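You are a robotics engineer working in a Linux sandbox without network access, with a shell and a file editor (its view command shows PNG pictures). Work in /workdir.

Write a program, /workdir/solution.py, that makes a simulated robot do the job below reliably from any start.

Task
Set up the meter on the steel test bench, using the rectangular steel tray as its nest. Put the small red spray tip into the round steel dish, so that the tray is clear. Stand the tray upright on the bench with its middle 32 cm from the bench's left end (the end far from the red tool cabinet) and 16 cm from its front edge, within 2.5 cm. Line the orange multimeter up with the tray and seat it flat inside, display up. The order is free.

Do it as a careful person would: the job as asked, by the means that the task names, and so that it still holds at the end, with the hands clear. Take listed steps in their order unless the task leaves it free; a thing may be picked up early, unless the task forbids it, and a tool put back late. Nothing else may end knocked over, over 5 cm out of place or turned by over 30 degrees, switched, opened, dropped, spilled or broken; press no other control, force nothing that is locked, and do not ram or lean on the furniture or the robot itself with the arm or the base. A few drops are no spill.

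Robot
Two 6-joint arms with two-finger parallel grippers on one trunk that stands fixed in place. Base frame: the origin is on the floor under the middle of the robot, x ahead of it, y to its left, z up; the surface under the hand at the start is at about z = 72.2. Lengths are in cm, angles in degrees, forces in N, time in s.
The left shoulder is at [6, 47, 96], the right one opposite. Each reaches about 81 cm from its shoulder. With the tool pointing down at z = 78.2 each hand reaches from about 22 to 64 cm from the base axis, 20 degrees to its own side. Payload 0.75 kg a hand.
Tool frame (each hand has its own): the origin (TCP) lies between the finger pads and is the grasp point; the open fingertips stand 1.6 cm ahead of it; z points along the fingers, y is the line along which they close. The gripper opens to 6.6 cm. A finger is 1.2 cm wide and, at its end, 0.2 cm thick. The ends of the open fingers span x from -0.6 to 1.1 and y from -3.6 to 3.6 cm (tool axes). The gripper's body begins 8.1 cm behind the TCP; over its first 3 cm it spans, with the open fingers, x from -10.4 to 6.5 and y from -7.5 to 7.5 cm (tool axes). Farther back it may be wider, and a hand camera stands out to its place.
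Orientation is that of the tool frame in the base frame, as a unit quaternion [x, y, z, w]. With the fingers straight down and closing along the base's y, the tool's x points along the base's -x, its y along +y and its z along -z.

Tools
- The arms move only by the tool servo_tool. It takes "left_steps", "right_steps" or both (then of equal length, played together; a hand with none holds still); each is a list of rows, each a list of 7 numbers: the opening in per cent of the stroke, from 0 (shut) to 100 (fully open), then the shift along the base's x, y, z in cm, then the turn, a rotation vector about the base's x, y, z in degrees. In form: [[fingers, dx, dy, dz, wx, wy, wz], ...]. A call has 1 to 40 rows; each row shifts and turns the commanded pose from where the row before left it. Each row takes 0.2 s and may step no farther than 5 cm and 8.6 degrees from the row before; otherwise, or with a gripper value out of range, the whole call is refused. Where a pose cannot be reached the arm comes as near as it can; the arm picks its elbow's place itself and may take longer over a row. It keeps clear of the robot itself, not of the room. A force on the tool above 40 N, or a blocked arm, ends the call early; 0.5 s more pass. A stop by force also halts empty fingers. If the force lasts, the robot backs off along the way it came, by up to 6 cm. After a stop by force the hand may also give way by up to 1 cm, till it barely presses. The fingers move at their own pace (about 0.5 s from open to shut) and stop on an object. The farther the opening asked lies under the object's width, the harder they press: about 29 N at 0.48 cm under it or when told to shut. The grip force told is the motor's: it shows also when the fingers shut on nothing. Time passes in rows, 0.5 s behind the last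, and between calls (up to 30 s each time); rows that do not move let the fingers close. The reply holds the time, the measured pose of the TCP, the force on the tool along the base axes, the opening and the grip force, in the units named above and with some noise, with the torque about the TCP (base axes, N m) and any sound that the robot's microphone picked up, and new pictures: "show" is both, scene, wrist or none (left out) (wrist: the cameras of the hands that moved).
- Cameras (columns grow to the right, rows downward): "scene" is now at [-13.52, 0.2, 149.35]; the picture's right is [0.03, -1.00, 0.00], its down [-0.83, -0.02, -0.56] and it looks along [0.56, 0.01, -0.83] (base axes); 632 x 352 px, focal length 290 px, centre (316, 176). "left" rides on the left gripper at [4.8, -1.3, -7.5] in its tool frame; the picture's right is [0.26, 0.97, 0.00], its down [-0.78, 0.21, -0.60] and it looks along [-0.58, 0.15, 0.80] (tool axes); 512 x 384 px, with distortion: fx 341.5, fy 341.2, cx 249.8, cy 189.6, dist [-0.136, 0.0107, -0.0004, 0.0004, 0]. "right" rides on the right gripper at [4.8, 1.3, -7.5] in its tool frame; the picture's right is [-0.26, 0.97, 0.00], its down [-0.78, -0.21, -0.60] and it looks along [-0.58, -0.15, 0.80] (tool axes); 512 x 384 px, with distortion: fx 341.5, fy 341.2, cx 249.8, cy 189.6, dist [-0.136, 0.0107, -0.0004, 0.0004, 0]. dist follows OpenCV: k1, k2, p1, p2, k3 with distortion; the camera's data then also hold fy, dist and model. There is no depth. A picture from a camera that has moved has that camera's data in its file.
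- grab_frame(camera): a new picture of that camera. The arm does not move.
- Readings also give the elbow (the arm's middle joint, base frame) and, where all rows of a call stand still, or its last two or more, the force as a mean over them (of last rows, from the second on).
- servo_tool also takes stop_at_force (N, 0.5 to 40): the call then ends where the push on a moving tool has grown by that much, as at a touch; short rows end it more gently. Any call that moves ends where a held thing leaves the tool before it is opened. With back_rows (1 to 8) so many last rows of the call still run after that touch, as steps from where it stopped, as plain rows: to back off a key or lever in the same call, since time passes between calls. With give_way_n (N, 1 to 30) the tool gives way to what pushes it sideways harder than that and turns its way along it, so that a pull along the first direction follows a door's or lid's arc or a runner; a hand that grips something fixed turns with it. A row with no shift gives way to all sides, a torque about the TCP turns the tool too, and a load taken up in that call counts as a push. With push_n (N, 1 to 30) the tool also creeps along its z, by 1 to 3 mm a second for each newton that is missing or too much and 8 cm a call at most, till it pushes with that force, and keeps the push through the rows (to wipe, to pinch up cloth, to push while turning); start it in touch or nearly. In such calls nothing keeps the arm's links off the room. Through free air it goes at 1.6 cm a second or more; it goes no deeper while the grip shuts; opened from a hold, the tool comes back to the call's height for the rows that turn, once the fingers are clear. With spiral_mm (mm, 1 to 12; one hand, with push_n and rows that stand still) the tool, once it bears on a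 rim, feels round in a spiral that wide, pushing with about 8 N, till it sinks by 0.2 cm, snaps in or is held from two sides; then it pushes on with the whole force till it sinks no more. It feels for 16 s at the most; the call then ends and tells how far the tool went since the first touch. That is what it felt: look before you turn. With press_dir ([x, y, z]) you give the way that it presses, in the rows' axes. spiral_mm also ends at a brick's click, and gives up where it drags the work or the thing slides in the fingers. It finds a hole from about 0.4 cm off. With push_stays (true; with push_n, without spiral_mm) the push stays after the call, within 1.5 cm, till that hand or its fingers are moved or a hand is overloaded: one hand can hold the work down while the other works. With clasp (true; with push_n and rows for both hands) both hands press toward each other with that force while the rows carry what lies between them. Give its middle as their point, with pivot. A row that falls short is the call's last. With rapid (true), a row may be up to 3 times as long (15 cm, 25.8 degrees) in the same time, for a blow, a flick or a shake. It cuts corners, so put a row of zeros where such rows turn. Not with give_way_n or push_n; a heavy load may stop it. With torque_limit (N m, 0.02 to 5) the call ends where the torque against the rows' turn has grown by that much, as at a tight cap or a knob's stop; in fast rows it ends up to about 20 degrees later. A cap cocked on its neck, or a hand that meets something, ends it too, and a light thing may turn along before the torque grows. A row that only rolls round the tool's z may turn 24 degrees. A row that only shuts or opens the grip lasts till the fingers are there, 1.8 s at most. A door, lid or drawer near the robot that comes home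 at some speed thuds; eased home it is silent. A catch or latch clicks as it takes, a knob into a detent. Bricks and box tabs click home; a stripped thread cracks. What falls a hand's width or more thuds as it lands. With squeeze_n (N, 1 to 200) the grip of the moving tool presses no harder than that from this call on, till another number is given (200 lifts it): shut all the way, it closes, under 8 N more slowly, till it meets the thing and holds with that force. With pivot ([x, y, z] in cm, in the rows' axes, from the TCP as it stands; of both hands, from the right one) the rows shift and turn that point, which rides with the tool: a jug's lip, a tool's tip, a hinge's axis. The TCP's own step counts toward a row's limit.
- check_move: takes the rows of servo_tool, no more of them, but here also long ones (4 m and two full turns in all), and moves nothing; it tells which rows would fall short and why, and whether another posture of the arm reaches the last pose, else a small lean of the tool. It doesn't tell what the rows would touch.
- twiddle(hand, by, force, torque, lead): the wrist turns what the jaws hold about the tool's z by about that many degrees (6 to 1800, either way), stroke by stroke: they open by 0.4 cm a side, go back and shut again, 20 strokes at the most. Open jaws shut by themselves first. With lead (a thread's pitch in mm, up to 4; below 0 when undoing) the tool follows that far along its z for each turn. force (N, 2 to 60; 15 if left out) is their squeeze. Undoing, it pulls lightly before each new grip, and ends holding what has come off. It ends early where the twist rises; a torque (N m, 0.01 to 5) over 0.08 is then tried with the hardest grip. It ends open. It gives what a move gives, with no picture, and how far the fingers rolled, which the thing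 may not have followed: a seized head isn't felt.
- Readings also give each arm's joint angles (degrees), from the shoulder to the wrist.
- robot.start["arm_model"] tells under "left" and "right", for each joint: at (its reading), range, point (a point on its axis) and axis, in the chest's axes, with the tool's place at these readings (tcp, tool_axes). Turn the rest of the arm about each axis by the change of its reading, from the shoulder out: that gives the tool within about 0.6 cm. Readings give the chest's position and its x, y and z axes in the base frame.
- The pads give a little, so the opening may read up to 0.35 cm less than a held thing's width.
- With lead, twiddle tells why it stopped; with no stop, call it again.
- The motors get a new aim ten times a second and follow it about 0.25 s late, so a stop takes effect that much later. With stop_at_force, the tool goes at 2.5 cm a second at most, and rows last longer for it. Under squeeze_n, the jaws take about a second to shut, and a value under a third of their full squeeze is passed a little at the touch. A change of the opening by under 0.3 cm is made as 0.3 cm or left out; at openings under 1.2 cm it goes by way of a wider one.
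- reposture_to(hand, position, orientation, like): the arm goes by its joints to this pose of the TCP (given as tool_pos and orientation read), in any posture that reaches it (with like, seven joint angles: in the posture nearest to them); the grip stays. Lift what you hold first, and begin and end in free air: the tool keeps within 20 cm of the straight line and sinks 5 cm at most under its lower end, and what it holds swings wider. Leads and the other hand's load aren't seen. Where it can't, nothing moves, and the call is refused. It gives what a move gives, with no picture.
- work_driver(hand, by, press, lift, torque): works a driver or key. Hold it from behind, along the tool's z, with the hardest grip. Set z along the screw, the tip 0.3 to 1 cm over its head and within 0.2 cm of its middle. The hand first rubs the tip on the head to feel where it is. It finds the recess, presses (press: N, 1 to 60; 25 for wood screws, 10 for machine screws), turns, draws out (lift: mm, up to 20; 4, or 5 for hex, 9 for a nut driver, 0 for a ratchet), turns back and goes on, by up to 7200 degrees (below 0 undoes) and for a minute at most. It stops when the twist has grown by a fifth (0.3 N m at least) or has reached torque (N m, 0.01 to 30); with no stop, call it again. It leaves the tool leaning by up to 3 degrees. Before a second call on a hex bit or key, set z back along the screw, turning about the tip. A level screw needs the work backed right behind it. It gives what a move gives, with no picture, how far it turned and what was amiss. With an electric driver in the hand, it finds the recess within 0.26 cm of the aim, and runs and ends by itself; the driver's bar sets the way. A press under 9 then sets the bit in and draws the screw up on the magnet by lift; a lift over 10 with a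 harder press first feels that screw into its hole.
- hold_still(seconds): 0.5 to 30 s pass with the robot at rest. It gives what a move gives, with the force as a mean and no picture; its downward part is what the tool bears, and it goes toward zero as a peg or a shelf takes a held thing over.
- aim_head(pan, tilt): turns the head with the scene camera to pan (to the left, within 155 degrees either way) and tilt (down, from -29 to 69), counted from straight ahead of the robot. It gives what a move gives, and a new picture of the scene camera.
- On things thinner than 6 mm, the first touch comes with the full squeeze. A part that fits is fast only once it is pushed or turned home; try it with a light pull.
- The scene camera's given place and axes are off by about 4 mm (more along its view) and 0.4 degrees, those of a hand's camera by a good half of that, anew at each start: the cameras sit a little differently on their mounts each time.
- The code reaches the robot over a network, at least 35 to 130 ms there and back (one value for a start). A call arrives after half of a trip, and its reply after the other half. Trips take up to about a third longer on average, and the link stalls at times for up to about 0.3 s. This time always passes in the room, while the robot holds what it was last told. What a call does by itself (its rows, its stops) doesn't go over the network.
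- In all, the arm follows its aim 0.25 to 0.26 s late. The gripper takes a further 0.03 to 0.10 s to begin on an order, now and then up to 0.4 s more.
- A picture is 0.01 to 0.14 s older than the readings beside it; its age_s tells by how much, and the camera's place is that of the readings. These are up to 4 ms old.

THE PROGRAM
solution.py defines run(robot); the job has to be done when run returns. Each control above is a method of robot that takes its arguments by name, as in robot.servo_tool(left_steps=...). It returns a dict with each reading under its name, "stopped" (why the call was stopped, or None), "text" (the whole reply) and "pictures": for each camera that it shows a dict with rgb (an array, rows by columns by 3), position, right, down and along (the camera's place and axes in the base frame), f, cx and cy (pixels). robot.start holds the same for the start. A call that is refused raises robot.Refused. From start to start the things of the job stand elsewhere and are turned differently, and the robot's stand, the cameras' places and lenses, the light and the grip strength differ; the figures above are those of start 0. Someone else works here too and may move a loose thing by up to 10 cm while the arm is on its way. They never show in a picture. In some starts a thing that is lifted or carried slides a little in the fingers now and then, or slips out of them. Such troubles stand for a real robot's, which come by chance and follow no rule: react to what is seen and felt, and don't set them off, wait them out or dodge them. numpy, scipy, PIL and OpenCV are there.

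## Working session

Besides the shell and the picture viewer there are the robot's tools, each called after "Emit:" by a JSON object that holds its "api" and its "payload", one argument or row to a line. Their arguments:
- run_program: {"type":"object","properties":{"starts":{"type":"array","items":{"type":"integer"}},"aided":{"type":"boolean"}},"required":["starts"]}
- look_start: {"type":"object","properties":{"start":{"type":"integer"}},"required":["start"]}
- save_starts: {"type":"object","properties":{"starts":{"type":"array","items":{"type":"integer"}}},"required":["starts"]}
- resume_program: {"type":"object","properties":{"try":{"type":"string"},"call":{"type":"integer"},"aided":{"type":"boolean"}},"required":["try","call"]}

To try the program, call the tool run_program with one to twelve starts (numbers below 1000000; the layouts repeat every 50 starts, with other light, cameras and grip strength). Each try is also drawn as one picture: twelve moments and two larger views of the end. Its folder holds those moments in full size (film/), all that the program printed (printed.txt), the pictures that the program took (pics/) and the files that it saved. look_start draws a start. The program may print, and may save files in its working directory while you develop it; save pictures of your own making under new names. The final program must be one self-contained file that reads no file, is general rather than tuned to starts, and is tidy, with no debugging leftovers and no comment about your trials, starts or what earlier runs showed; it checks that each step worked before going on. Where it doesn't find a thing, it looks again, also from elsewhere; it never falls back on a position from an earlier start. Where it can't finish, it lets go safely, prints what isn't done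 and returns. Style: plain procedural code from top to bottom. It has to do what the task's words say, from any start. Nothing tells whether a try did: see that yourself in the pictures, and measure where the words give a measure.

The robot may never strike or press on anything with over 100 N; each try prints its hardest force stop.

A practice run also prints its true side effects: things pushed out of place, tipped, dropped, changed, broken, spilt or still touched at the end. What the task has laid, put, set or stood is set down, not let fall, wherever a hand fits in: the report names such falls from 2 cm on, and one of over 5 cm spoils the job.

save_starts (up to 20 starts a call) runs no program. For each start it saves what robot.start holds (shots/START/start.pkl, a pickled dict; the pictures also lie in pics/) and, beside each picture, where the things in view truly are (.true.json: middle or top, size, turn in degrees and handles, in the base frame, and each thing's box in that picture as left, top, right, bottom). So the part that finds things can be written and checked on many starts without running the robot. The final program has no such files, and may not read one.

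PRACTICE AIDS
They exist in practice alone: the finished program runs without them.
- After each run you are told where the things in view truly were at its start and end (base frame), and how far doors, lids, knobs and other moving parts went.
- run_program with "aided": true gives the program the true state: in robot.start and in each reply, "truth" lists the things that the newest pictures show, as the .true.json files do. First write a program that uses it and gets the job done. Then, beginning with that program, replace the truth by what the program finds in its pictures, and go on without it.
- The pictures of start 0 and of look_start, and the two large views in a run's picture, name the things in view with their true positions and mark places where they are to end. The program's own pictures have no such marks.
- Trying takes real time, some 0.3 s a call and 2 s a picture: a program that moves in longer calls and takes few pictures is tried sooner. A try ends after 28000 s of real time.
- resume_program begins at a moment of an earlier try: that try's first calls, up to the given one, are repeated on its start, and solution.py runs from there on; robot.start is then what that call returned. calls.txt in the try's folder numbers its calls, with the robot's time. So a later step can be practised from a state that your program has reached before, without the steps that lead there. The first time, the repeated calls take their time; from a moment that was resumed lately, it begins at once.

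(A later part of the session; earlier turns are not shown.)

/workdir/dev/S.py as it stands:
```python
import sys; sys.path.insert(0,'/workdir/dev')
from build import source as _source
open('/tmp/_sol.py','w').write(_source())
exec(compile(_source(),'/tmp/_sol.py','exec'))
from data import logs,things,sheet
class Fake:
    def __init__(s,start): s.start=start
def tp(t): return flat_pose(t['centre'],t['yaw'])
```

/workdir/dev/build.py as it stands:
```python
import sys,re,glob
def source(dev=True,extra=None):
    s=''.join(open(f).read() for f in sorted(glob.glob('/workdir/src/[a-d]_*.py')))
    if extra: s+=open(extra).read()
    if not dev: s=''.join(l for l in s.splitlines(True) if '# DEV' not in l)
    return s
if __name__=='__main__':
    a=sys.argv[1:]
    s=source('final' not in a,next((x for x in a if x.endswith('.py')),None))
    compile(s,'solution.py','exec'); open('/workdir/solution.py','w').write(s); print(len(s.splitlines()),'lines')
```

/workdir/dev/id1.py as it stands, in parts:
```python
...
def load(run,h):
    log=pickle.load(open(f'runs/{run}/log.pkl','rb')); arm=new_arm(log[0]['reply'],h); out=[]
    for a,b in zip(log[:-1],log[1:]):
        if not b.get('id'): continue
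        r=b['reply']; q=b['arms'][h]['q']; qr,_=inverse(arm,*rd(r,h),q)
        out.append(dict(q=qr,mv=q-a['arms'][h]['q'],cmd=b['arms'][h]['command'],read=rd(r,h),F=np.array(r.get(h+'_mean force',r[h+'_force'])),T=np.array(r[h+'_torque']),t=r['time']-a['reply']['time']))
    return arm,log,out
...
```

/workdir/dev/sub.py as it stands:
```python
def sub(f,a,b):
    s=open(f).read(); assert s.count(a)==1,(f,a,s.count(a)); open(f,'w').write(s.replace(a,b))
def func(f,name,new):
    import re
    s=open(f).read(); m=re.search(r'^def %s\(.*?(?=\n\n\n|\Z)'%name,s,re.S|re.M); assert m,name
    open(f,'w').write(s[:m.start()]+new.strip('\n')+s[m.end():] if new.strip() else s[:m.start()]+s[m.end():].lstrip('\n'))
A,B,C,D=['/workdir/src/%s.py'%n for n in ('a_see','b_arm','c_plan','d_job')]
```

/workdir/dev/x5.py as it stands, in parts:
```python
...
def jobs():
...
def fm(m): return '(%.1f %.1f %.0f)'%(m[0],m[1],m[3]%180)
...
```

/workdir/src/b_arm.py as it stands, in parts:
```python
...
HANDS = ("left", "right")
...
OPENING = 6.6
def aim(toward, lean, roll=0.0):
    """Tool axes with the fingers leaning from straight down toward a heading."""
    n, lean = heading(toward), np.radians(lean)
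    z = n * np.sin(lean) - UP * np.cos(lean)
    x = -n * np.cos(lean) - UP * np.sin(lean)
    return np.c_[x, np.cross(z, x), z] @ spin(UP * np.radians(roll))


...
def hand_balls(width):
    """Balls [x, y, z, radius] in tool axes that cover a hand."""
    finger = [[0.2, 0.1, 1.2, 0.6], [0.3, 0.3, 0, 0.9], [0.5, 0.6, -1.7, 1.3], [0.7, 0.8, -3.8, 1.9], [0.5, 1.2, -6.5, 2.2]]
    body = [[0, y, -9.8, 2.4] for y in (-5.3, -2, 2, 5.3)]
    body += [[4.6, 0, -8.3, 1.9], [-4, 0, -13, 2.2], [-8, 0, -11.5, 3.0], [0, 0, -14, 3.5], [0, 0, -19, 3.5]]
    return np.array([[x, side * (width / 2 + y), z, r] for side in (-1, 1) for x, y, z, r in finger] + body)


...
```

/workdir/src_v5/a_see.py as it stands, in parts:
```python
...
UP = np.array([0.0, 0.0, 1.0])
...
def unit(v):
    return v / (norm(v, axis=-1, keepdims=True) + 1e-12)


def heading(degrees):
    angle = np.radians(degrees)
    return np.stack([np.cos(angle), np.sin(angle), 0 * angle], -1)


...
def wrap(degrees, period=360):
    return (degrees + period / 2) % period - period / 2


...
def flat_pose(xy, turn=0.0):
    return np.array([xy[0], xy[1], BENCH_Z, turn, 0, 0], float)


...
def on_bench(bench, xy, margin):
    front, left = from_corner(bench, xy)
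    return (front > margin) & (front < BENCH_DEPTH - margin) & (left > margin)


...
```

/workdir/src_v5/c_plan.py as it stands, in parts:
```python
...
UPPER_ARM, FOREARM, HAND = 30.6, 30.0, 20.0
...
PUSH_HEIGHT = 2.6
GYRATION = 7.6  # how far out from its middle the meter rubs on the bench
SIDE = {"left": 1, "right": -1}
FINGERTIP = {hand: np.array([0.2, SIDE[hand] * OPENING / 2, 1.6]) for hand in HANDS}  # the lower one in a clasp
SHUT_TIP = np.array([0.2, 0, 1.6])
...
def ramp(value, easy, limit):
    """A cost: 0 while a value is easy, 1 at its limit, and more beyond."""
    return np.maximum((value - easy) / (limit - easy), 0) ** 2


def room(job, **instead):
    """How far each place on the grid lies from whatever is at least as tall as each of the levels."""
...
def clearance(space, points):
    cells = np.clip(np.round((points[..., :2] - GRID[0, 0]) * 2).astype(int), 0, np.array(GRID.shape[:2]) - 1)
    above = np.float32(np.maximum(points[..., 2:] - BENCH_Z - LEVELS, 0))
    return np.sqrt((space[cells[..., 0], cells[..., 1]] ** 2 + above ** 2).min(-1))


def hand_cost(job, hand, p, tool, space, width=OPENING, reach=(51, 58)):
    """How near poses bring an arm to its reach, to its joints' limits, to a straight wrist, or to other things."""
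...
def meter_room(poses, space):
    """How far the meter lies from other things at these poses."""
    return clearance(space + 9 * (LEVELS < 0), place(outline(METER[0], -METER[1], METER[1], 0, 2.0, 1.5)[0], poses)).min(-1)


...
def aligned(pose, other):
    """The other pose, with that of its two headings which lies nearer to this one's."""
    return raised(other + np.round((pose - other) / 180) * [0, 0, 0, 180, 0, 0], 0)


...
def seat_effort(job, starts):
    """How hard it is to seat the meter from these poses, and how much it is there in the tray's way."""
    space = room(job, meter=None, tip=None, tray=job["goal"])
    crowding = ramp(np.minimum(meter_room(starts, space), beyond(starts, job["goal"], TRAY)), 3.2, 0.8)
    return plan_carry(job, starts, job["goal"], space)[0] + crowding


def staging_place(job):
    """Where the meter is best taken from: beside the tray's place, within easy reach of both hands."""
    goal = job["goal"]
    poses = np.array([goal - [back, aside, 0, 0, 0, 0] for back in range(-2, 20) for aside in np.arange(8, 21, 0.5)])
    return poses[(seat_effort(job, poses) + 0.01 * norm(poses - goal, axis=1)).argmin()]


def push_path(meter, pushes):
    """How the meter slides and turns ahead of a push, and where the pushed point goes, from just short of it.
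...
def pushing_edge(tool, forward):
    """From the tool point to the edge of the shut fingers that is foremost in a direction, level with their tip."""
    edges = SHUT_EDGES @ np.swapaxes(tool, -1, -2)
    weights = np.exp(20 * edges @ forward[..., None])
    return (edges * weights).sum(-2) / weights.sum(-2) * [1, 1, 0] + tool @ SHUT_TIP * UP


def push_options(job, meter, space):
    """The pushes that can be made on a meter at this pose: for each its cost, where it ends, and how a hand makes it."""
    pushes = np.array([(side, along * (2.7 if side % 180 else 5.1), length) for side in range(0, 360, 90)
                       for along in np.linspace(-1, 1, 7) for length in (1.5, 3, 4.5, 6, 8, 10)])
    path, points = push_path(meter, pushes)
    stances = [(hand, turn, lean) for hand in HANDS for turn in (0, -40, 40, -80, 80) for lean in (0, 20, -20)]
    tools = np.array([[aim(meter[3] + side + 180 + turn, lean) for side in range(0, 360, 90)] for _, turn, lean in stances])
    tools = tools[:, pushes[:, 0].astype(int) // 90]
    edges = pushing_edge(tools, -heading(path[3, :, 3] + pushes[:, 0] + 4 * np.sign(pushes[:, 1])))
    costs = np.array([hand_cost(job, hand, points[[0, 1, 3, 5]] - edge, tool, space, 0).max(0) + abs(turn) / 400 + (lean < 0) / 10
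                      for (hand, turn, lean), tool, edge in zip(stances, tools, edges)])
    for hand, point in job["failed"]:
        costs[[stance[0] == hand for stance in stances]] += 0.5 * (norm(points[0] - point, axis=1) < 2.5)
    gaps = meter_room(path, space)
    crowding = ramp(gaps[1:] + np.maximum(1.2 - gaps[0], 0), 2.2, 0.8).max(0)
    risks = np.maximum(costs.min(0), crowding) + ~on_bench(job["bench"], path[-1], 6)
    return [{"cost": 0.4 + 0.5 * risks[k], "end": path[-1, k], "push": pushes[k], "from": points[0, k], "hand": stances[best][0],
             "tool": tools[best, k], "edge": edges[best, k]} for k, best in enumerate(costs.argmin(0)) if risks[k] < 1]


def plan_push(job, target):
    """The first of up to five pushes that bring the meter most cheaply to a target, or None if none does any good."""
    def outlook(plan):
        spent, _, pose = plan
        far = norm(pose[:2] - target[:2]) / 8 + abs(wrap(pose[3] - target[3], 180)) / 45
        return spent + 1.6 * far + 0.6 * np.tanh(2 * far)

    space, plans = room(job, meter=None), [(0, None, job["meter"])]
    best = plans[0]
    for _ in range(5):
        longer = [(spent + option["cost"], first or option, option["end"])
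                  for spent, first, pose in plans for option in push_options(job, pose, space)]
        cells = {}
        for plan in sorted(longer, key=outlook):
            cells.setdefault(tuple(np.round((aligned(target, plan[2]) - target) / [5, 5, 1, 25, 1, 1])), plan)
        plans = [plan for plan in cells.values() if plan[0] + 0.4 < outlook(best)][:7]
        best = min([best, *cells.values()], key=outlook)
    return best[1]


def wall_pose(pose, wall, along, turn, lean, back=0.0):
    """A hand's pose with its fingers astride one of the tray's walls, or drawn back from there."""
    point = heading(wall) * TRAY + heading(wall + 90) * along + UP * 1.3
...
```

```bash
cd /workdir; grep -n "hold\|carry \|see_meter\|== \|line_up\|lower_in" runs/033_start74/dev.txt | sed -E 's/tip\([^)]*\)//' | cut -c1-200 | sed -n 7,80p
```

```text
68:== t 95.0 [] goal [42.0, 4.2, 72.2, 90.0, 0.0, 0.0] meter [33.0, -9.8, 72.2, 90.0, 0.0, 0.0] tray [42.0, 4.1, 72.2, 89.7, 0.0, -0.0] dish [62.6, 3.6, 72.2, -0.5, -0.0, 0.0] tip [64.0, 3.7]  tray(42
83:   hold [   0.18    0.06    3.04 -181.57    0.      0.  ] width 10.01 [33.1  -9.82 72.2  90.37  0.    0.  ]  tray(42.5 4.6 73.9 -91 0) meter(33.4 -9.3 75.0 90 0)
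85:   carry [ 0.27 -0.04  0.07 -1.07  0.    0.  ] width 10.01  tray(42.5 4.6 73.9 -91 0) meter(33.6 -9.3 78.9 88 11)
86:   see_meter [32.92 -9.33 76.15 88.82  6.58  8.52] 0.5153846153846153 1.0 [0.08 0.12 0.11 0.49 0.43 0.48]
87:   see_meter [32.89 -9.36 76.24 88.73  6.89  8.92] 0.5461538461538461 0.9436619718309859 [0.1  0.11 0.1  0.42 0.51 0.61]
88:   hold [   0.18   -0.11    3.47 -180.97    0.      0.  ] width 10.01 [32.91 -9.33 76.2  88.7   6.77  8.71]  tray(42.5 4.6 73.9 -91 0) meter(33.6 -9.3 78.9 88 11)
90:   carry [0.07 0.04 0.19 0.1  0.   0.  ] width 10.02  tray(42.5 4.6 73.9 -91 0) meter(33.4 -9.5 77.2 90 10)
92:   carry [-0.17  0.08 -0.17 -0.92  0.    0.  ] width 10.04  tray(42.5 4.6 73.9 -91 0) meter(33.2 -9.5 75.0 89 0)
95:== done False
100:== t 131.0 [] goal [42.0, 4.2, 72.2, 90.0, 0.0, 0.0] meter [33.0, -9.8, 72.2, 89.7, 0.0, 0.0] tray [42.1, 4.3, 72.2, 89.2, 0.0, -0.0] dish [62.4, 3.6, 72.2, 10.5, -0.0, -0.0] tip [64.1, 3.7]  tray
115:   hold [   0.49    0.11    3.1  -181.49    0.      0.  ] width 10.10 [32.99 -9.77 72.2  89.55  0.    0.  ]  tray(42.5 4.4 73.9 -90 0) meter(33.3 -9.3 75.0 90 0)
117:   carry [ 0.19 -0.05  0.05 -0.3   0.    0.  ] width 10.12  tray(42.5 4.4 73.9 -90 0) meter(33.4 -9.3 78.9 88 6)
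118:   see_meter [33.11 -9.26 76.19 88.4   6.51  0.29] 0.4307692307692308 0.9821428571428571 [0.11 0.14 0.13 0.61 0.52 0.67]
119:   see_meter [33.11 -9.34 76.26 88.55  6.49  0.52] 0.4846153846153846 0.9047619047619048 [0.13 0.14 0.11 0.56 0.7  0.91]
120:   hold [   0.53   -0.07    3.46 -180.67    0.      0.  ] width 10.12 [33.12 -9.29 76.21 88.43  6.55  0.3 ]  tray(42.5 4.4 73.9 -90 0) meter(33.4 -9.3 78.9 88 6)
122:   carry [ 0.09  0.22  0.06 -0.97  0.    0.  ] width 10.10  tray(42.5 4.4 73.9 -90 0) meter(35.7 -5.6 79.1 88 2)
124:   carry [ 0.08  0.25  0.09 -1.71  0.    0.  ] width 10.09  tray(42.5 4.4 73.9 -90 0) meter(37.9 -2.1 79.1 87 2)
126:   carry [-0.01  0.33 -0.01 -3.37  0.    0.  ] width 10.07  tray(42.5 4.4 73.9 -90 0) meter(40.1 1.4 79.1 86 3)
128:   carry [-0.01  0.29  0.01 -3.01  0.    0.  ] width 10.07  tray(42.5 4.4 73.9 -90 0) meter(42.3 4.8 79.2 87 2)
129:   see_meter [42.    4.54 76.48 86.55  0.46  2.14] 0.4230769230769231 1.0 [0.1  0.13 0.12 0.47 0.54 0.63]
130:   see_meter [41.87  4.49 76.53 86.55  0.37  2.55] 0.5076923076923077 0.9848484848484849 [0.09 0.1  0.09 0.41 0.46 0.55]
131:   hold [   0.55   -0.03    3.47 -180.96    0.      0.  ] width 10.07 [41.94  4.53 76.5  86.47  0.48  2.32]  tray(42.5 4.4 73.9 -90 0) meter(42.3 4.8 79.2 87 2)
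134:   see_meter [41.9   4.57 76.44 86.45  0.49  2.22] 0.4230769230769231 1.0 [0.1  0.13 0.12 0.47 0.54 0.63]
135:   see_meter [41.8   4.53 76.53 86.51  0.42  2.66] 0.5 0.9846153846153847 [0.09 0.11 0.1  0.42 0.46 0.58]
136:   hold [   0.54   -0.03    3.45 -180.56    0.      0.  ] width 10.07 [41.86  4.58 76.48 86.39  0.53  2.42]  tray(42.5 4.4 73.9 -90 0) meter(42.3 4.8 79.2 87 2)
137:   line_up 0.40 0.32 [-0.32  0.4   4.28 -3.59  0.    0.  ]
139:   carry [ 0.11 -0.11  0.08  2.07  0.    0.  ] width 10.03  tray(42.5 4.4 73.9 -90 0) meter(42.7 4.4 79.3 92 5)
140:   see_meter [42.31  4.27 76.54 92.4   4.01  2.46] 0.45384615384615384 0.9830508474576272 [0.1  0.12 0.11 0.54 0.44 0.62]
141:   see_meter [42.2   4.27 76.62 92.48  4.04  2.82] 0.46153846153846156 1.0 [0.1  0.12 0.11 0.4  0.57 0.62]
142:   hold [   0.56   -0.06    3.47 -180.87    0.      0.  ] width 10.03 [42.26  4.29 76.58 92.35  4.1   2.63]  tray(42.5 4.4 73.9 -90 0) meter(42.7 4.4 79.3 92 5)
145:   see_meter [42.29  4.29 76.52 92.4   4.03  2.5 ] 0.45384615384615384 0.9830508474576272 [0.1  0.12 0.11 0.54 0.44 0.62]
146:   see_meter [42.22  4.28 76.63 92.4   4.07  2.84] 0.46153846153846156 1.0 [0.1  0.12 0.11 0.4  0.58 0.62]
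147:   hold [   0.55   -0.06    3.46 -180.69    0.      0.  ] width 10.04 [42.26  4.31 76.57 92.32  4.12  2.66]  tray(42.5 4.4 73.9 -90 0) meter(42.7 4.4 79.3 92 5)
148:   line_up -0.06 -0.09 [ 0.09 -0.06  4.36  2.25  0.    0.  ]
150:   carry [ 0.13 -0.04 -0.04  0.43  0.    0.  ] width 10.09  tray(42.5 4.4 73.9 -90 0) meter(42.8 4.4 77.0 90 6)
151:   see_meter [42.39  4.34 74.19 90.64  4.96  2.55] 0.43846153846153846 0.8947368421052632 [0.13 0.19 0.17 0.62 0.72 0.72]
152:   see_meter [42.31  4.38 74.32 90.47  5.35  2.93] 0.46923076923076923 0.9672131147540983 [0.12 0.18 0.14 0.44 0.89 0.67]
153:   hold [   0.51   -0.07    3.46 -180.62    0.      0.  ] width 10.09 [42.34  4.4  74.27 90.43  5.3   2.81]  tray(42.5 4.4 73.9 -90 0) meter(42.8 4.4 77.0 90 6)
154:   lower_in tilt [5.4  0.31] 2.0743238813292635
156:   carry [-0.05  0.21  0.02 -1.74  0.    0.  ] width 10.12  tray(42.5 4.4 73.9 -90 0) meter(42.6 4.6 75.6 89 2)
159:== done True
166:   see_meter [42.56  4.56 72.77 89.49  1.55 -3.19] 1.0 0.9153846153846154 [0.2  0.21 0.2  0.48 1.84 1.43]
168:== t 189.6 [] goal [42.0, 4.2, 72.2, 90.0, 0.0, 0.0] meter [42.6, 4.6, 72.8, 89.5, 1.5, -3.2] tray [42.3, 4.2, 72.2, 90.2, 0.0, -0.0] dish [62.5, 3.6, 72.2, -0.8, -0.0, 0.0] tip [64.0, 3.7]  tray(
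```

```bash
cd /workdir/dev; cat p9.py; cat x1.py; cat x5.py; time python3 p9.py 1 42 2>&1 | tail -50 | cut -c1-220
```

```text
from p7 import *
import time,copy
from x5 import fm
J=pickle.load(open('/tmp/jobs.pkl','rb'))
seed=int(sys.argv[1]); rng=np.random.default_rng(seed); N=int(sys.argv[2]); counts=[]
for n in range(N or len(J)):
    i=list(J)[n%len(J)]; job=copy.deepcopy(J[i]); job['failed']=[]
    if N:
        while True:
            m=flat_pose(job['meter'][:2]+rng.uniform(-7,7,2),job['meter'][3]+rng.uniform(-45,45))
            if meter_room(m[None],room(job,meter=None))[0]>1 and on_bench(job['bench'],m,7): break
        job['meter']=m
    target=staging_place(job); base=seat_effort(job,target[None])[0]
    out=['%d tgt%s %.2f | %s'%(i,fm(target),base,fm(job['meter']))]
    for k in range(11):
        e=seat_effort(job,job['meter'][None])[0]
        if e-base<0.2: break
        p=plan_push(job,target)
        if p is None: out.append('None'); break
        pts=push_path(job['meter'],p['push'][None])[1][:,0]; way=pts-p['edge']+p['tool']@SHUT_TIP+rng.normal(size=3)*0.25
        o=sim(job['meter'][None],way[None],(spin(rng.normal(size=3)*0.03)@p['tool'])[None],[7.6,0.5,4.6,0.22,0.3,0.4],8)[0]
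        job['meter']=flat_pose(o[:2],o[2])
        out.append('%s%s c%.1f>%s'%(p['hand'][0],str(p['push'].round(1).tolist()).replace('.0','').replace(' ',''),p['cost'],fm(job['meter'])))
    counts.append(k if e-base<0.2 else 99)
    if not N or k>4 or e-base>=0.2: print(*out,'e%.2f'%e,flush=True)
print(counts)
from S import *
import sys
def restore(e):
    job=copy.deepcopy(e['job']); job['reply']=e['reply']; job['clutter']=np.zeros(GRID.shape[:2],np.float32); return job
def draw(im,pic,pts,col):
    for p in project(pic,pts): cv2.circle(im,(int(p[0]*16),int(p[1]*16)),20,col,-1,cv2.LINE_AA,4)
def meter_pts(): return np.vstack([outline(PLATE[0], -PLATE[1], PLATE[1], PLATE[2], 0.5)[0],outline(*DISPLAY, PLATE[2] + 0.17, 0.4)[0]])
def tray_pts(): return outline(TRAY[0],-TRAY[1],TRAY[1],TRAY[2],0.4,1.5)[0]
if __name__=='__main__':
    log=pickle.load(open('runs/017_start13/log.pkl','rb'))
    ims=[]
    for i in (33,49,64,71):
        job=restore(log[i])
        for hand in HANDS:
            pic=hand_picture(job,hand); im=(pic['rgb']*(0.6+0.4*pic['free'][...,None])).astype(np.uint8).copy()
            g=job['meter'].copy(); g[2]=BENCH_Z+4.3
            if i==71: g[:2]=job['tray'][:2]
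            fit=fit_meter(pic,g,np.array([1,1,1,4,6,6.]))
            print(i,hand,g,fit['pose'],fit['view'],fit['found'])
            draw(im,pic,place(meter_pts(),g),(0,255,255)); draw(im,pic,place(meter_pts(),fit['pose']),(255,0,0))
            draw(im,pic,place(tray_pts(),job['tray']),(0,255,0))
            ims.append(im)
    sheet(ims,'viz/m.png',4,0.95)
from x1 import *
import io,contextlib,glob,os
def jobs():
    out={}
    for d in glob.glob('runs/018_*'):
        job=pickle.load(open(d+'/job.pkl','rb')); out[int(d.split('start')[1])%50]=job
    for i,log in logs():
        if i in out: continue
        job=new_job(Fake(log[0]['reply'])); take(job,log[2]['reply']); job.pop('robot'); out[i]=job
    for d in sorted(glob.glob('runs/02[03]_*')+glob.glob('runs/03*')+glob.glob('runs/02[5-9]_*')):
        i=int(d.split('start')[1])%50
        if i in out or not os.path.exists(d+'/log.pkl'): continue
        log=pickle.load(open(d+'/log.pkl','rb')); job=new_job(Fake(log[0]['reply'])); take(job,log[2]['reply']); job.pop('robot'); out[i]=job
    for i,job in out.items():
        job['failed']=[]
        if 'scene' in job['reply'].get('pictures',{}):
            with contextlib.redirect_stdout(io.StringIO()): read_scene(job)
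        else: print('no scene',i)
    return dict(sorted(out.items()))
def fm(m): return '(%.1f %.1f %.0f)'%(m[0],m[1],m[3]%180)
if __name__=='__main__':
    J=jobs(); pickle.dump(J,open('/tmp/jobs.pkl','wb')); print(list(J))
    for i,job in J.items():
        s=staging_place(job); d=np.array([[0,0,0],[2,0,0],[-2,0,0],[0,1.5,0],[0,-2,0],[0,0,10],[0,0,-10],[0,0,20]]); P=s+np.c_[d[:,:2],0*d[:,0],d[:,2],0*d[:,:2]]
        e,t=plan_carry(job,P,job['goal'],room(job,meter=None,tip=None,tray=job['goal']))
        print(i,job['goal'][:2].round(),fm(s),e,t['left'][0].round(),t['right'][0].round())
1 tgt(32.2 -8.0 90) 0.45 | (45.2 -9.4 81) r[270,0,6] c0.8>(38.9 -8.0 78) None e1.59
5 tgt(29.9 -10.9 91) 0.55 | (34.6 -26.8 30) r[90,1.8,10] c0.4>(28.4 -19.2 50) r[0,5.1,8] c0.4>(31.2 -12.0 92) None e0.75
9 tgt(30.0 -8.5 90) 0.20 | (33.7 -22.0 170) r[270,-1.8,10] c0.4>(36.7 -12.4 153) r[0,-5.1,4.5] c0.4>(33.0 -9.5 130) l[180,-5.1,1.5] c0.4>(33.8 -10.6 122) r[0,-1.7,6] c0.4>(31.1 -5.3 111) l[180,-5.1,4.5] c0.4>(31.8 -9.5 8
10 tgt(29.8 -8.8 90) 0.16 | (46.6 -14.7 72) r[90,-2.7,6] c0.7>(41.5 -12.4 59) r[90,2.7,8] c0.5>(33.7 -9.0 78) r[90,2.7,4.5] c0.5>(28.5 -8.5 91) None e0.44
18 tgt(32.2 -8.5 90) 0.27 | (41.3 -12.5 109) r[0,-1.7,3] c0.4>(40.5 -9.5 103) r[90,-2.7,6] c0.6>(34.6 -10.1 87) None e0.63
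28 tgt(29.5 -10.0 90) 0.21 | (37.9 -17.9 9) r[180,5.1,6] c0.5>(32.5 -20.3 38) r[0,3.4,10] c0.4>(38.9 -11.9 69) r[90,2.7,6] c0.5>(32.6 -10.4 86) None e0.63
0 tgt(29.5 -9.2 90) 0.16 | (26.5 -4.7 174) l[90,2.7,8] c0.7>(26.6 -13.5 11) r[270,-0.9,8] c0.5>(25.5 -5.6 4) r[90,2.7,8] c0.9>(27.3 -14.8 22) r[180,5.1,10] c0.5>(34.3 -7.5 75) r[270,0,4.5] c0.4>(30.2 -6.7 77) e0.33
1 tgt(32.2 -8.0 90) 0.45 | (41.6 -15.3 78) r[270,-0.9,3] c0.5>(38.4 -14.4 75) r[180,3.4,4.5] c0.4>(38.9 -10.3 91) None e1.36
9 tgt(30.0 -8.5 90) 0.20 | (33.9 -19.0 161) r[270,-1.8,8] c0.4>(37.4 -11.4 148) r[0,-5.1,10] c0.4>(31.8 -3.1 97) l[180,-1.7,4.5] c0.4>(32.0 -7.8 88) None e0.62
12 tgt(29.2 -11.2 90) 0.43 | (36.0 -20.1 20) r[0,5.1,8] c0.4>(42.5 -14.9 60) r[90,2.7,6] c0.5>(36.8 -12.5 76) r[90,1.8,8] c0.5>(28.0 -10.9 87) None e0.82
18 tgt(32.2 -8.5 90) 0.27 | (38.6 -21.4 50) r[0,3.4,8] c0.4>(42.2 -14.5 75) r[90,1.8,8] c0.5>(32.9 -12.5 86) None e0.93
28 tgt(29.5 -10.0 90) 0.21 | (39.9 -21.7 33) r[90,2.7,10] c0.4>(32.8 -15.1 61) r[0,5.1,6] c0.4>(34.2 -9.7 92) r[90,-1.8,1.5] c0.5>(32.0 -9.7 89) None e0.49
[1, 99, 3, 2, 1, 99, 2, 2, 2, 5, 99, 2, 3, 1, 2, 99, 3, 1, 1, 3, 99, 5, 99, 3, 2, 2, 3, 2, 4, 1, 99, 2, 3, 99, 2, 4, 99, 2, 2, 3, 3, 99]
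real	2m44.777s
user	2m42.998s
sys	0m1.281s
```

```bash
cd /workdir; grep -n "lift_meter\|balance" src/*.py; cat > dev/p10.py <<'EOF'
from p7 import *
import copy
from x5 import fm
J=pickle.load(open('/tmp/jobs.pkl','rb'))
for i,m in ((1,(38.9,-8,78)),(1,(38.9,-10.3,91)),(18,(32.9,-12.5,86)),(12,(28,-10.9,87)),(5,(31.2,-12,92)),(18,(34.6,-10.1,87))):
    job=copy.deepcopy(J[i]); job['failed']=[]; job['meter']=flat_pose(m[:2],m[2]); t=staging_place(job)
    print(i,'goal',job['goal'][:2].round(1),'tray',fm(job['tray']),'dish',job['dish'][:2].round(1),'tgt',fm(t),'meter',fm(job['meter']),seat_effort(job,np.array([job['meter'],t])))
    O=push_options(job,job['meter'],room(job,meter=None)); E=seat_effort(job,np.array([o['end'] for o in O]))
    for k in np.argsort(E)[:5]: print('    ',O[k]['hand'],O[k]['push'],'c%.2f'%O[k]['cost'],fm(O[k]['end']),'e%.2f'%E[k])
    print('    sides',sorted(set(o['push'][0] for o in O)))
EOF
cd dev; python3 p10.py
```

```text
src/b_arm.py:27:    job = {"robot": robot, "doubt": np.diag(np.r_[OFFSETS, OFFSETS, np.ones(6)] ** 2), "failed": [], "balance": np.zeros(6)}
src/d_job.py:306:        return {hand: clasp_pose(job["meter"] + job["balance"], hand, hold[hand], gap, lift) for hand, gap in zip(HANDS, gaps)}
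src/d_job.py:367:def lift_meter(job, hold):
src/d_job.py:374:    job["balance"][:2] += 0.3 * downhill(swing(job["meter"]))
src/d_job.py:425:        if lift_meter(job, hold) and into_tray and line_up(job, hold):
1 goal [48.2  6. ] tray (47.1 21.0 91) dish [68.7 14.8] tgt (32.2 -8.0 90) meter (38.9 -8.0 78) [1.58 0.45]
     left [0.  5.1 1.5] c0.42 (38.7 -9.5 86) e1.29
     left [0.  3.4 1.5] c0.45 (38.7 -9.5 83) e1.38
     left [0.  1.7 1.5] c0.48 (38.6 -9.5 81) e1.47
     left [0.  5.1 3. ] c0.47 (38.7 -11.0 93) e1.49
     left [0.  3.4 3. ] c0.49 (38.5 -11.0 88) e1.54
    sides [np.float64(0.0), np.float64(90.0), np.float64(180.0)]
1 goal [48.2  6. ] tray (47.1 21.0 91) dish [68.7 14.8] tgt (32.2 -8.0 90) meter (38.9 -10.3 91) [1.37 0.45]
     right [180.    3.4   1.5] c0.40 (38.8 -8.8 96) e0.96
     right [180.    1.7   1.5] c0.40 (38.8 -8.8 94) e0.98
     right [180.    5.1   1.5] c0.40 (38.8 -8.8 99) e1.02
     right [180.    0.    1.5] c0.40 (38.9 -8.8 91) e1.04
     right [180.   -1.7   1.5] c0.40 (38.9 -8.8 88) e1.08
    sides [np.float64(0.0), np.float64(90.0), np.float64(180.0)]
18 goal [44.2  6. ] tray (42.7 21.2 89) dish [65.4  9.6] tgt (32.2 -8.5 90) meter (32.9 -12.5 86) [0.93 0.27]
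     right [90.   2.7  1.5] c0.54 (34.4 -12.6 90) e1.08
     right [90.   1.8  1.5] c0.54 (34.4 -12.6 89) e1.10
     right [90.   0.9  1.5] c0.54 (34.4 -12.6 87) e1.12
     right [90.   0.   1.5] c0.54 (34.4 -12.6 86) e1.15
     right [90.  -0.9  1.5] c0.54 (34.4 -12.6 85) e1.18
    sides [np.float64(0.0), np.float64(90.0), np.float64(180.0)]
12 goal [37.2  4.2] tray (37.1 12.2 90) dish [58.8  0.8] tgt (29.2 -11.2 90) meter (28.0 -10.9 87) [0.83 0.43]
     right [180.    5.1   1.5] c0.53 (28.0 -9.4 95) e0.75
     right [180.    3.4   1.5] c0.53 (28.0 -9.4 92) e0.86
     right [0.  5.1 1.5] c0.57 (28.0 -12.4 95) e0.87
     right [0.  3.4 1.5] c0.53 (28.0 -12.4 92) e0.87
     right [0.  1.7 1.5] c0.53 (28.0 -12.4 90) e0.93
    sides [np.float64(0.0), np.float64(180.0)]
5 goal [36.9  3.6] tray (33.9 16.1 90) dish [59.   4.6] tgt (29.9 -10.9 91) meter (31.2 -12.0 92) [0.76 0.55]
     right [270.    1.8   1.5] c0.45 (29.7 -12.1 95) e0.65
     right [270.    2.7   1.5] c0.45 (29.7 -12.1 96) e0.65
     right [270.    0.9   1.5] c0.45 (29.7 -12.1 93) e0.65
     right [270.    0.    1.5] c0.45 (29.7 -12.1 92) e0.66
     right [270.   -0.9   1.5] c0.45 (29.7 -12.0 91) e0.67
    sides [np.float64(0.0), np.float64(180.0), np.float64(270.0)]
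18 goal [44.2  6. ] tray (42.7 21.2 89) dish [65.4  9.6] tgt (32.2 -8.5 90) meter (34.6 -10.1 87) [0.63 0.27]
     right [180.    3.4   1.5] c0.40 (34.6 -8.6 92) e0.43
     right [180.    1.7   1.5] c0.40 (34.6 -8.6 90) e0.44
     right [180.    5.1   1.5] c0.40 (34.6 -8.6 95) e0.47
     right [180.    0.    1.5] c0.40 (34.7 -8.6 87) e0.57
     right [180.   -1.7   1.5] c0.40 (34.7 -8.6 84) e0.60
    sides [np.float64(0.0), np.float64(90.0), np.float64(180.0)]
```

```bash
cd /workdir/dev; cat > p11.py <<'EOF'
from p7 import *
import copy
from x5 import fm
J=pickle.load(open('/tmp/jobs.pkl','rb'))
def parts(job, hand, p, tool, space, width=OPENING, reach=(51, 58)):
    x, y, z = np.moveaxis(tool, -1, 0)
    out = p - HAND * z - job[hand]["points"][1]
    far, level, ahead = norm(out, axis=-1), norm(out[..., :2], axis=-1), unit(out * [1, 1, 0])
    dip = np.arccos(np.clip((far ** 2 + FOREARM ** 2 - UPPER_ARM ** 2) / (2 * far * FOREARM), -1, 1))
    dip = (dip - np.arctan2(out[..., 2], level))[..., None]
    forearm = ahead * np.cos(dip) - UP * np.sin(dip)
    hinge = unit(np.cross(forearm, z))
    twist, bend, roll = (np.degrees(np.arccos(np.clip((a * b).sum(-1), -1, 1)))
                         for a, b in ((hinge, np.cross(UP, ahead)), (forearm, z), (hinge, y)))
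    balls = hand_balls(width)
    gaps = clearance(space, p[..., None, :] + balls[:, :3] @ np.swapaxes(tool, -1, -2)) - balls[:, 3]
    g=ramp(gaps, 0.5 + 0.6 * balls[:, 3], 0.15 * balls[:, 3])
    return 'far %.0f twist %.0f bend %.0f roll %.0f gap %.2f(ball %d)'%(far,twist,bend,roll,g.max(),g.argmax())
for i,m,side in ((1,(38.9,-8,78),270),(1,(38.9,-10.3,91),270),(18,(32.9,-12.5,86),180)):
    job=copy.deepcopy(J[i]); job['failed']=[]; meter=job['meter']=flat_pose(m[:2],m[2]); space=room(job,meter=None)
    pushes=np.array([[side,0,6.0 if side==270 else 3]]); path,points=push_path(meter,pushes)
    print(i,fm(meter),points[0,0],'room',meter_room(path,space).ravel())
    for hand in HANDS:
      for turn in (0,-40,40,-80,80):
        for lean in (0,20,-20):
            tool=aim(meter[3]+side+180+turn,lean); e=pushing_edge(tool,-heading(meter[3]+side))
            c=hand_cost(job,hand,points[[0,1,3,5],0]-e,tool,space,0)
            if c.max()<3: print('  ',hand,turn,lean,c,parts(job,hand,points[0,0]-e,tool,space,0))
    cl=job['clutter']; im=cv2.resize(np.uint8(np.clip(cl*25,0,255))[::-1,::-1],None,fx=2,fy=2,interpolation=0); cv2.imwrite('../viz/cl%d.png'%i,im)
EOF
python3 p11.py
```

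```text
1 (38.9 -8.0 78) [47.9  -9.91 74.8 ] room [9.02 9.02 9.   7.5  6.  ]
   right 0 0 [0.67 0.51 0.21 0.05] far 57 twist 0 bend 69 roll 127 gap 0.00(ball 0)
   right 0 20 [2.13 1.81 1.16 0.67] far 61 twist 15 bend 103 roll 131 gap 0.00(ball 0)
   right 0 -20 [0.07 0.03 0.   0.  ] far 53 twist 22 bend 51 roll 109 gap 0.00(ball 0)
   right -40 0 [0.72 0.55 0.24 0.07] far 57 twist 0 bend 70 roll 88 gap 0.00(ball 0)
   right -40 20 [0.74 0.55 0.21 0.03] far 57 twist 21 bend 72 roll 101 gap 0.00(ball 0)
   right -40 -20 [0.89 0.73 0.43 0.22] far 58 twist 20 bend 75 roll 75 gap 0.00(ball 0)
   right 40 0 [1.81 1.6  1.19 0.91] far 57 twist 0 bend 70 roll 168 gap 0.00(ball 0)
   right 40 -20 [0.8  0.73 0.55 0.39] far 50 twist 8 bend 35 roll 160 gap 0.00(ball 0)
   right -80 0 [0.51 0.37 0.13 0.02] far 56 twist 0 bend 68 roll 48 gap 0.00(ball 0)
   right -80 20 [0.01 0.   0.   0.  ] far 52 twist 22 bend 47 roll 67 gap 0.00(ball 0)
   right -80 -20 [1.95 1.68 1.15 0.76] far 61 twist 14 bend 104 roll 45 gap 0.00(ball 0)
   right 80 0 [1.37 1.22 0.98 0.87] far 57 twist 0 bend 71 roll 153 gap 0.00(ball 0)
   right 80 -20 [0.19 0.2  0.24 0.3 ] far 51 twist 15 bend 40 roll 139 gap 0.00(ball 0)
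1 (38.9 -10.3 91) [ 48.1  -10.14  74.8 ] room [9.02 9.02 9.02 8.   6.5 ]
   right 0 0 [0.89 0.67 0.29 0.12] far 57 twist 0 bend 70 roll 140 gap 0.00(ball 0)
   right 0 20 [2.91 2.47 1.55 0.9 ] far 62 twist 12 bend 105 roll 143 gap 0.00(ball 0)
   right 0 -20 [0.02 0.   0.   0.  ] far 52 twist 20 bend 44 roll 123 gap 0.00(ball 0)
   right -40 0 [0.77 0.56 0.18 0.01] far 57 twist 0 bend 71 roll 101 gap 0.00(ball 0)
   right -40 20 [1.22 0.92 0.37 0.07] far 59 twist 19 bend 81 roll 111 gap 0.00(ball 0)
   right -40 -20 [0.57 0.41 0.12 0.01] far 56 twist 22 bend 67 roll 85 gap 0.00(ball 0)
   right 40 0 [2.47 2.31 1.83 1.54] far 57 twist 0 bend 70 roll 179 gap 0.00(ball 0)
   right 40 -20 [1.7  1.77 1.59 1.43] far 50 twist 1 bend 35 roll 179 gap 0.00(ball 0)
   right -80 0 [0.58 0.4  0.09 0.  ] far 56 twist 0 bend 69 roll 61 gap 0.00(ball 0)
   right -80 20 [0.12 0.04 0.   0.  ] far 53 twist 23 bend 55 roll 80 gap 0.00(ball 0)
   right -80 -20 [1.61 1.31 0.72 0.32] far 60 twist 16 bend 92 roll 54 gap 0.00(ball 0)
   right 80 0 [1.04 0.84 0.48 0.34] far 57 twist 0 bend 72 roll 140 gap 0.00(ball 0)
   right 80 -20 [0.05 0.01 0.01 0.01] far 52 twist 20 bend 46 roll 123 gap 0.00(ball 0)
18 (32.9 -12.5 86) [ 32.47 -18.59  74.8 ] room [6.  6.5 6.5 6.5 6.5]
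   right 0 0 [0. 0. 0. 0.] far 38 twist 0 bend 39 roll 40 gap 0.00(ball 0)
   right 0 20 [0.26 0.25 0.23 0.2 ] far 33 twist 42 bend 22 roll 86 gap 0.00(ball 0)
   right 0 -20 [0. 0. 0. 0.] far 43 twist 13 bend 61 roll 26 gap 0.00(ball 0)
   right -40 0 [0. 0. 0. 0.] far 38 twist 0 bend 38 roll 0 gap 0.00(ball 0)
   right -40 20 [1.53 1.39 1.21 1.04] far 31 twist 1 bend 9 roll 2 gap 0.00(ball 0)
   right -40 -20 [0. 0. 0. 0.] far 45 twist 0 bend 66 roll 0 gap 0.00(ball 0)
   right 40 0 [0. 0. 0. 0.] far 38 twist 0 bend 38 roll 80 gap 0.00(ball 0)
   right 40 20 [0. 0. 0. 0.] far 37 twist 32 bend 40 roll 116 gap 0.00(ball 0)
   right 40 -20 [0. 0. 0. 0.] far 39 twist 26 bend 48 roll 52 gap 0.00(ball 0)
   right -80 0 [0. 0. 0. 0.] far 37 twist 0 bend 38 roll 41 gap 0.00(ball 0)
   right -80 20 [0.26 0.2  0.13 0.07] far 33 twist 43 bend 22 roll 87 gap 0.00(ball 0)
   right -80 -20 [0. 0. 0. 0.] far 43 twist 13 bend 60 roll 27 gap 0.00(ball 0)
   right 80 0 [0. 0. 0. 0.] far 38 twist 0 bend 39 roll 121 gap 0.00(ball 0)
   right 80 20 [0.22 0.19 0.16 0.13] far 42 twist 19 bend 57 roll 141 gap 0.00(ball 0)
   right 80 -20 [0.93 0.48 0.48 0.48] far 36 twist 38 bend 31 roll 80 gap 0.93(ball 16)
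```

```bash
cd /workdir; cat > /tmp/e2.py <<'EOF'
import sys; sys.path.insert(0,'dev')
from sub import *
func(C,'staging_place','''
def staging_place(job):
    """Where the meter is best taken from: beside the tray's place, within easy reach of both hands."""
    goal = job["goal"]
    poses = np.array([goal - [back, aside, 0, 0, 0, 0] for back in np.arange(-2, 16, 0.5) for aside in np.arange(8, 21, 0.5)])
    poses = poses[on_bench(job["bench"], poses, EDGE_MARGIN + 0.7)]
    return poses[(seat_effort(job, poses) + 0.01 * norm(poses - goal, axis=1)).argmin()]
''')
sub(C,'''~on_bench(job["bench"], path[-1], 6)''','''~on_bench(job["bench"], path[-1], EDGE_MARGIN)''')
sub(C,'''GYRATION = 7.6  # how far out from its middle the meter rubs on the bench
''','''GYRATION = 7.6     # how far out from its middle the meter rubs on the bench
EDGE_MARGIN = 6.0  # how near to the bench's edge the meter's middle may come
''')
func(C,'plan_push','''
def plan_push(job, target):
    """The first of up to five pushes that bring the meter most cheaply to a target, or None if none does any good."""
    def outlook(poses):
        far = norm(poses[:, :2] - target[:2], axis=1) / 8 + np.abs(wrap(poses[:, 3] - target[3], 180)) / 45
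        efforts = seat_effort(job, np.vstack([target, poses]))
        return 1.6 * far + np.tanh(1.5 * (efforts[1:] - efforts[0]))

    space, plans = room(job, meter=None), [(outlook(job["meter"][None])[0], 0, None, job["meter"])]
    best = plans[0]
    for _ in range(5):
        longer = [(spent + option["cost"], first or option, option["end"])
                  for _, spent, first, pose in plans if spent + 0.4 < best[0] for option in push_options(job, pose, space)]
        if not longer:
            break
        ahead, cells = outlook(np.array([pose for _, _, pose in longer])), {}
        for plan in sorted([(plan[0] + rest, *plan) for plan, rest in zip(longer, ahead)], key=lambda plan: plan[0]):
            cells.setdefault(tuple(np.round((aligned(target, plan[3]) - target) / [5, 5, 1, 25, 1, 1])), plan)
        plans = list(cells.values())[:7]
        best = min(best, plans[0], key=lambda plan: plan[0])
    return best[2]
''')
EOF
python3 /tmp/e2.py; python3 dev/build.py; cd dev; head -5 S.py; (time python3 p9.py 1 42 2>&1 | tail -50 | cut -c1-260) 2>&1
```

```text
1416 lines
import sys; sys.path.insert(0,'/workdir/dev')
from build import source as _source
open('/tmp/_sol.py','w').write(_source())
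exec(compile(_source(),'/tmp/_sol.py','exec'))
from data import logs,things,sheet
0 tgt(29.5 -9.2 90) 0.16 | (26.5 -4.7 174) l[90,2.7,8] c0.7>(26.6 -13.5 11) r[270,-0.9,8] c0.5>(25.5 -5.6 4) r[90,2.7,8] c0.9>(27.3 -14.8 22) r[180,5.1,10] c0.5>(34.3 -7.5 75) r[270,0,4.5] c0.4>(30.2 -6.7 77) e0.33
6 tgt(29.2 -11.0 90) 0.41 | (30.0 -17.8 128) r[180,-5.1,1.5] c0.4>(30.7 -18.9 120) r[0,-3.4,8] c0.5>(28.7 -11.8 89) None e0.69
[1, 3, 4, 1, 3, 3, 1, 3, 1, 1, 2, 2, 3, 1, 3, 2, 3, 1, 1, 3, 3, 5, 3, 3, 2, 2, 2, 99, 2, 1, 2, 0, 3, 3, 0, 3, 1, 2, 2, 0, 4, 3]

real	1m53.027s
user	1m50.710s
sys	0m2.332s
```

```bash
cd /workdir; cat dev/build.py; ls dev/ex*.py; cat > dev/ex20.py <<'EOF'

_next_step = next_step
_undone = undone
_read_scene = read_scene
STATE = {"phase": 0}
def undone(job):
    left = _undone(job)
    if not left and STATE["phase"] == 0:
        STATE["phase"] = 1
        globals()["FROM_LEFT"] -= 3.0
        job["goal"][1] += 3.0
        print("== shifted goal")
        return _undone(job)
    return left
EOF
python3 dev/build.py dev/ex20.py
```

```text
import sys,re,glob
def source(dev=True,extra=None):
    s=''.join(open(f).read() for f in sorted(glob.glob('/workdir/src/[a-d]_*.py')))
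    if extra: s+=open(extra).read()
    if not dev: s=''.join(l for l in s.splitlines(True) if '# DEV' not in l)
    return s
if __name__=='__main__':
    a=sys.argv[1:]
    s=source('final' not in a,next((x for x in a if x.endswith('.py')),None))
    compile(s,'solution.py','exec'); open('/workdir/solution.py','w').write(s); print(len(s.splitlines()),'lines')
dev/ex1.py
dev/ex10.py
dev/ex11.py
dev/ex12.py
dev/ex13.py
dev/ex14.py
dev/ex2.py
dev/ex3.py
dev/ex4.py
dev/ex5.py
dev/ex6.py
dev/ex7.py
dev/ex8.py
dev/ex9.py
1430 lines
```

Emit:
{"api": "run_program", "payload": {
  "starts": [100,101,118,109],
  "aided": true
}}

```text
start 100: the program ran to its end; ended at 327 s after 124 calls; force stops 0; side effects: none; picture: runs/034_start100/film.png
truly, at the start (base frame, cm): red spray tip middle [38.6, 22.0, 74.0], turned -90.0 degrees; parts dish top [53.3, 2.8, 73.6], turned -103.0 degrees; steel drip tray middle [38.6, 22.0, 73.9], turned -90.0 degrees; the steel test bench top [37.0, 15.0, 72.2], turned -90.0 degrees; orange multimeter middle [27.4, -6.4, 75.0], turned 5.0 degrees; drip tray top [38.6, 22.0, 72.6], turned -90.0 degrees; steel parts dish middle [53.3, 2.8, 74.3], turned -103.0 degrees; drive isolator middle [68.6, -11.1, 120.9], turned to 0.0 degrees (shut 0.0, open 90.0); black spray gun middle [51.9, -23.7, 73.8], turned -80.0 degrees; black filter housing middle [68.6, -18.3, 76.6], turned -90.0 degrees
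truly, at the end (base frame, cm): red spray tip middle [51.5, 4.5, 75.0], turned -76.0 degrees; parts dish top [53.3, 2.8, 73.6], turned -103.0 degrees; steel drip tray middle [31.6, 12.6, 73.9], turned -90.0 degrees; orange multimeter middle [31.4, 12.4, 75.4], turned 91.0 degrees; motor shaft middle [27.8, -59.4, 83.5], turned to 0.0 degrees (shut 0.0, open 360.0); brass hose nipple middle [22.0, -36.2, 73.9], turned -50.0 degrees; brass hose union middle [42.6, -39.4, 73.7], turned -110.0 degrees; speed dial of the drive middle [67.5, -59.6, 113.9], turned to 0.0 degrees (shut 0.0, open 240.0); black spray gun middle [51.9, -23.7, 73.8], turned -80.0 degrees; run key of the drive middle [67.5, -58.4, 118.9], slid to -0.0 (shut 0.0, open 0.4)
truly, parts that move: drive isolator turns from 0 (shut) to 90 (open) degrees: 0 at the start, 0 to 0 on the way, 0 at the end; speed dial of the drive turns from 0 (shut) to 240 (open) degrees: 0 at the start, 0 to 0 on the way, 0 at the end; motor shaft turns from 0 (shut) to 360 (open) degrees: 0 at the start, 0 to 0 on the way, 0 at the end; run key of the drive slides from 0 (shut) to 4 (open) mm: -0 at the start, -0 to -0 on the way, -0 at the end
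TTTTTTTTT Done.

start 101: the program ran to its end; ended at 200 s after 70 calls; force stops 0; side effects: none; picture: runs/034_start101/film.png
truly, at the start (base frame, cm): red spray tip middle [47.0, 20.5, 74.0], turned -90.0 degrees; parts dish top [67.1, 14.0, 73.6], turned -113.0 degrees; steel drip tray middle [47.0, 20.5, 73.9], turned -90.0 degrees; the steel test bench top [52.0, 10.0, 72.2], turned -90.0 degrees; orange multimeter middle [38.0, -13.0, 75.0], turned 77.0 degrees; drip tray top [47.0, 20.5, 72.6], turned -90.0 degrees; steel parts dish middle [67.1, 14.0, 74.3], turned -113.0 degrees; brass hose nipple middle [37.0, -41.2, 73.9], turned -50.0 degrees
truly, at the end (base frame, cm): red spray tip middle [68.4, 14.5, 75.0], turned -40.0 degrees; parts dish top [67.1, 14.0, 73.6], turned -113.0 degrees; steel drip tray middle [47.5, 5.4, 73.9], turned -91.0 degrees; the steel test bench top [52.0, 10.0, 72.2], turned -90.0 degrees; orange multimeter middle [47.4, 5.6, 75.4], turned 89.0 degrees; brass hose nipple middle [37.0, -41.2, 73.9], turned -50.0 degrees; motor shaft middle [42.8, -64.4, 83.5], turned to 0.0 degrees (shut 0.0, open 360.0); brass hose union middle [51.0, -40.9, 73.7], turned -110.0 degrees
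truly, parts that move: motor shaft turns from 0 (shut) to 360 (open) degrees: 0 at the start, 0 to 0 on the way, 0 at the end
TTTTFFFFF Not done: the tray is not in its place

start 118: the program ran to its end; ended at 312 s after 122 calls; force stops 0; side effects: none; picture: runs/034_start118/film.png
truly, at the start (base frame, cm): red spray tip middle [42.0, 20.5, 74.0], turned -90.0 degrees; parts dish top [63.6, 8.9, 73.6], turned -4.0 degrees; steel drip tray middle [42.0, 20.5, 73.9], turned -90.0 degrees; the steel test bench top [47.0, 10.0, 72.2], turned -90.0 degrees; orange multimeter middle [34.4, -15.3, 75.0], turned -89.0 degrees; drip tray top [42.0, 20.5, 72.6], turned -90.0 degrees; steel parts dish middle [63.6, 8.9, 74.3], turned -4.0 degrees
truly, at the end (base frame, cm): red spray tip middle [64.1, 8.5, 75.0], turned -29.0 degrees; parts dish top [63.6, 8.9, 73.6], turned -4.0 degrees; steel drip tray middle [42.1, 8.2, 73.9], turned -90.0 degrees; orange multimeter middle [41.9, 8.3, 75.4], turned -93.0 degrees; brass hose nipple middle [32.0, -41.2, 73.9], turned -50.0 degrees; motor shaft middle [37.8, -64.4, 83.5], turned to 0.0 degrees (shut 0.0, open 360.0); brass hose union middle [46.0, -40.8, 73.7], turned -110.0 degrees
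truly, parts that move: motor shaft turns from 0 (shut) to 360 (open) degrees: 0 at the start, 0 to 0 on the way, 0 at the end
TTTFTTTT Done.

start 109: the program ran to its end; ended at 326 s after 130 calls; force stops 0; side effects: none; picture: runs/034_start109/film.png
truly, at the start (base frame, cm): red spray tip middle [42.0, 20.7, 74.0], turned -90.0 degrees; parts dish top [62.6, 14.0, 73.6], turned 160.0 degrees; steel drip tray middle [42.0, 20.7, 73.9], turned -90.0 degrees; the steel test bench top [47.0, 10.0, 72.2], turned -90.0 degrees; orange multimeter middle [33.7, -18.1, 75.0], turned -53.0 degrees; drip tray top [42.0, 20.7, 72.6], turned -90.0 degrees; steel parts dish middle [62.6, 14.0, 74.3], turned 160.0 degrees; brass hose nipple middle [32.0, -41.2, 73.9], turned -50.0 degrees; black spray gun middle [55.3, -25.0, 73.8], turned -80.0 degrees; brass hose union middle [46.0, -40.6, 73.7], turned -110.0 degrees
truly, at the end (base frame, cm): red spray tip middle [61.7, 15.3, 75.0], turned -70.0 degrees; parts dish top [62.6, 14.0, 73.6], turned 160.0 degrees; steel drip tray middle [42.1, 7.9, 73.9], turned -90.0 degrees; orange multimeter middle [42.0, 7.9, 75.4], turned -90.0 degrees; brass hose nipple middle [32.0, -41.2, 73.9], turned -50.0 degrees; motor shaft middle [37.8, -64.4, 83.5], turned to 0.0 degrees (shut 0.0, open 360.0); brass hose union middle [46.0, -40.6, 73.7], turned -110.0 degrees
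truly, parts that move: motor shaft turns from 0 (shut) to 360 (open) degrees: 0 at the start, 0 to 0 on the way, 0 at the end
TTTTFTTTT Done.
```

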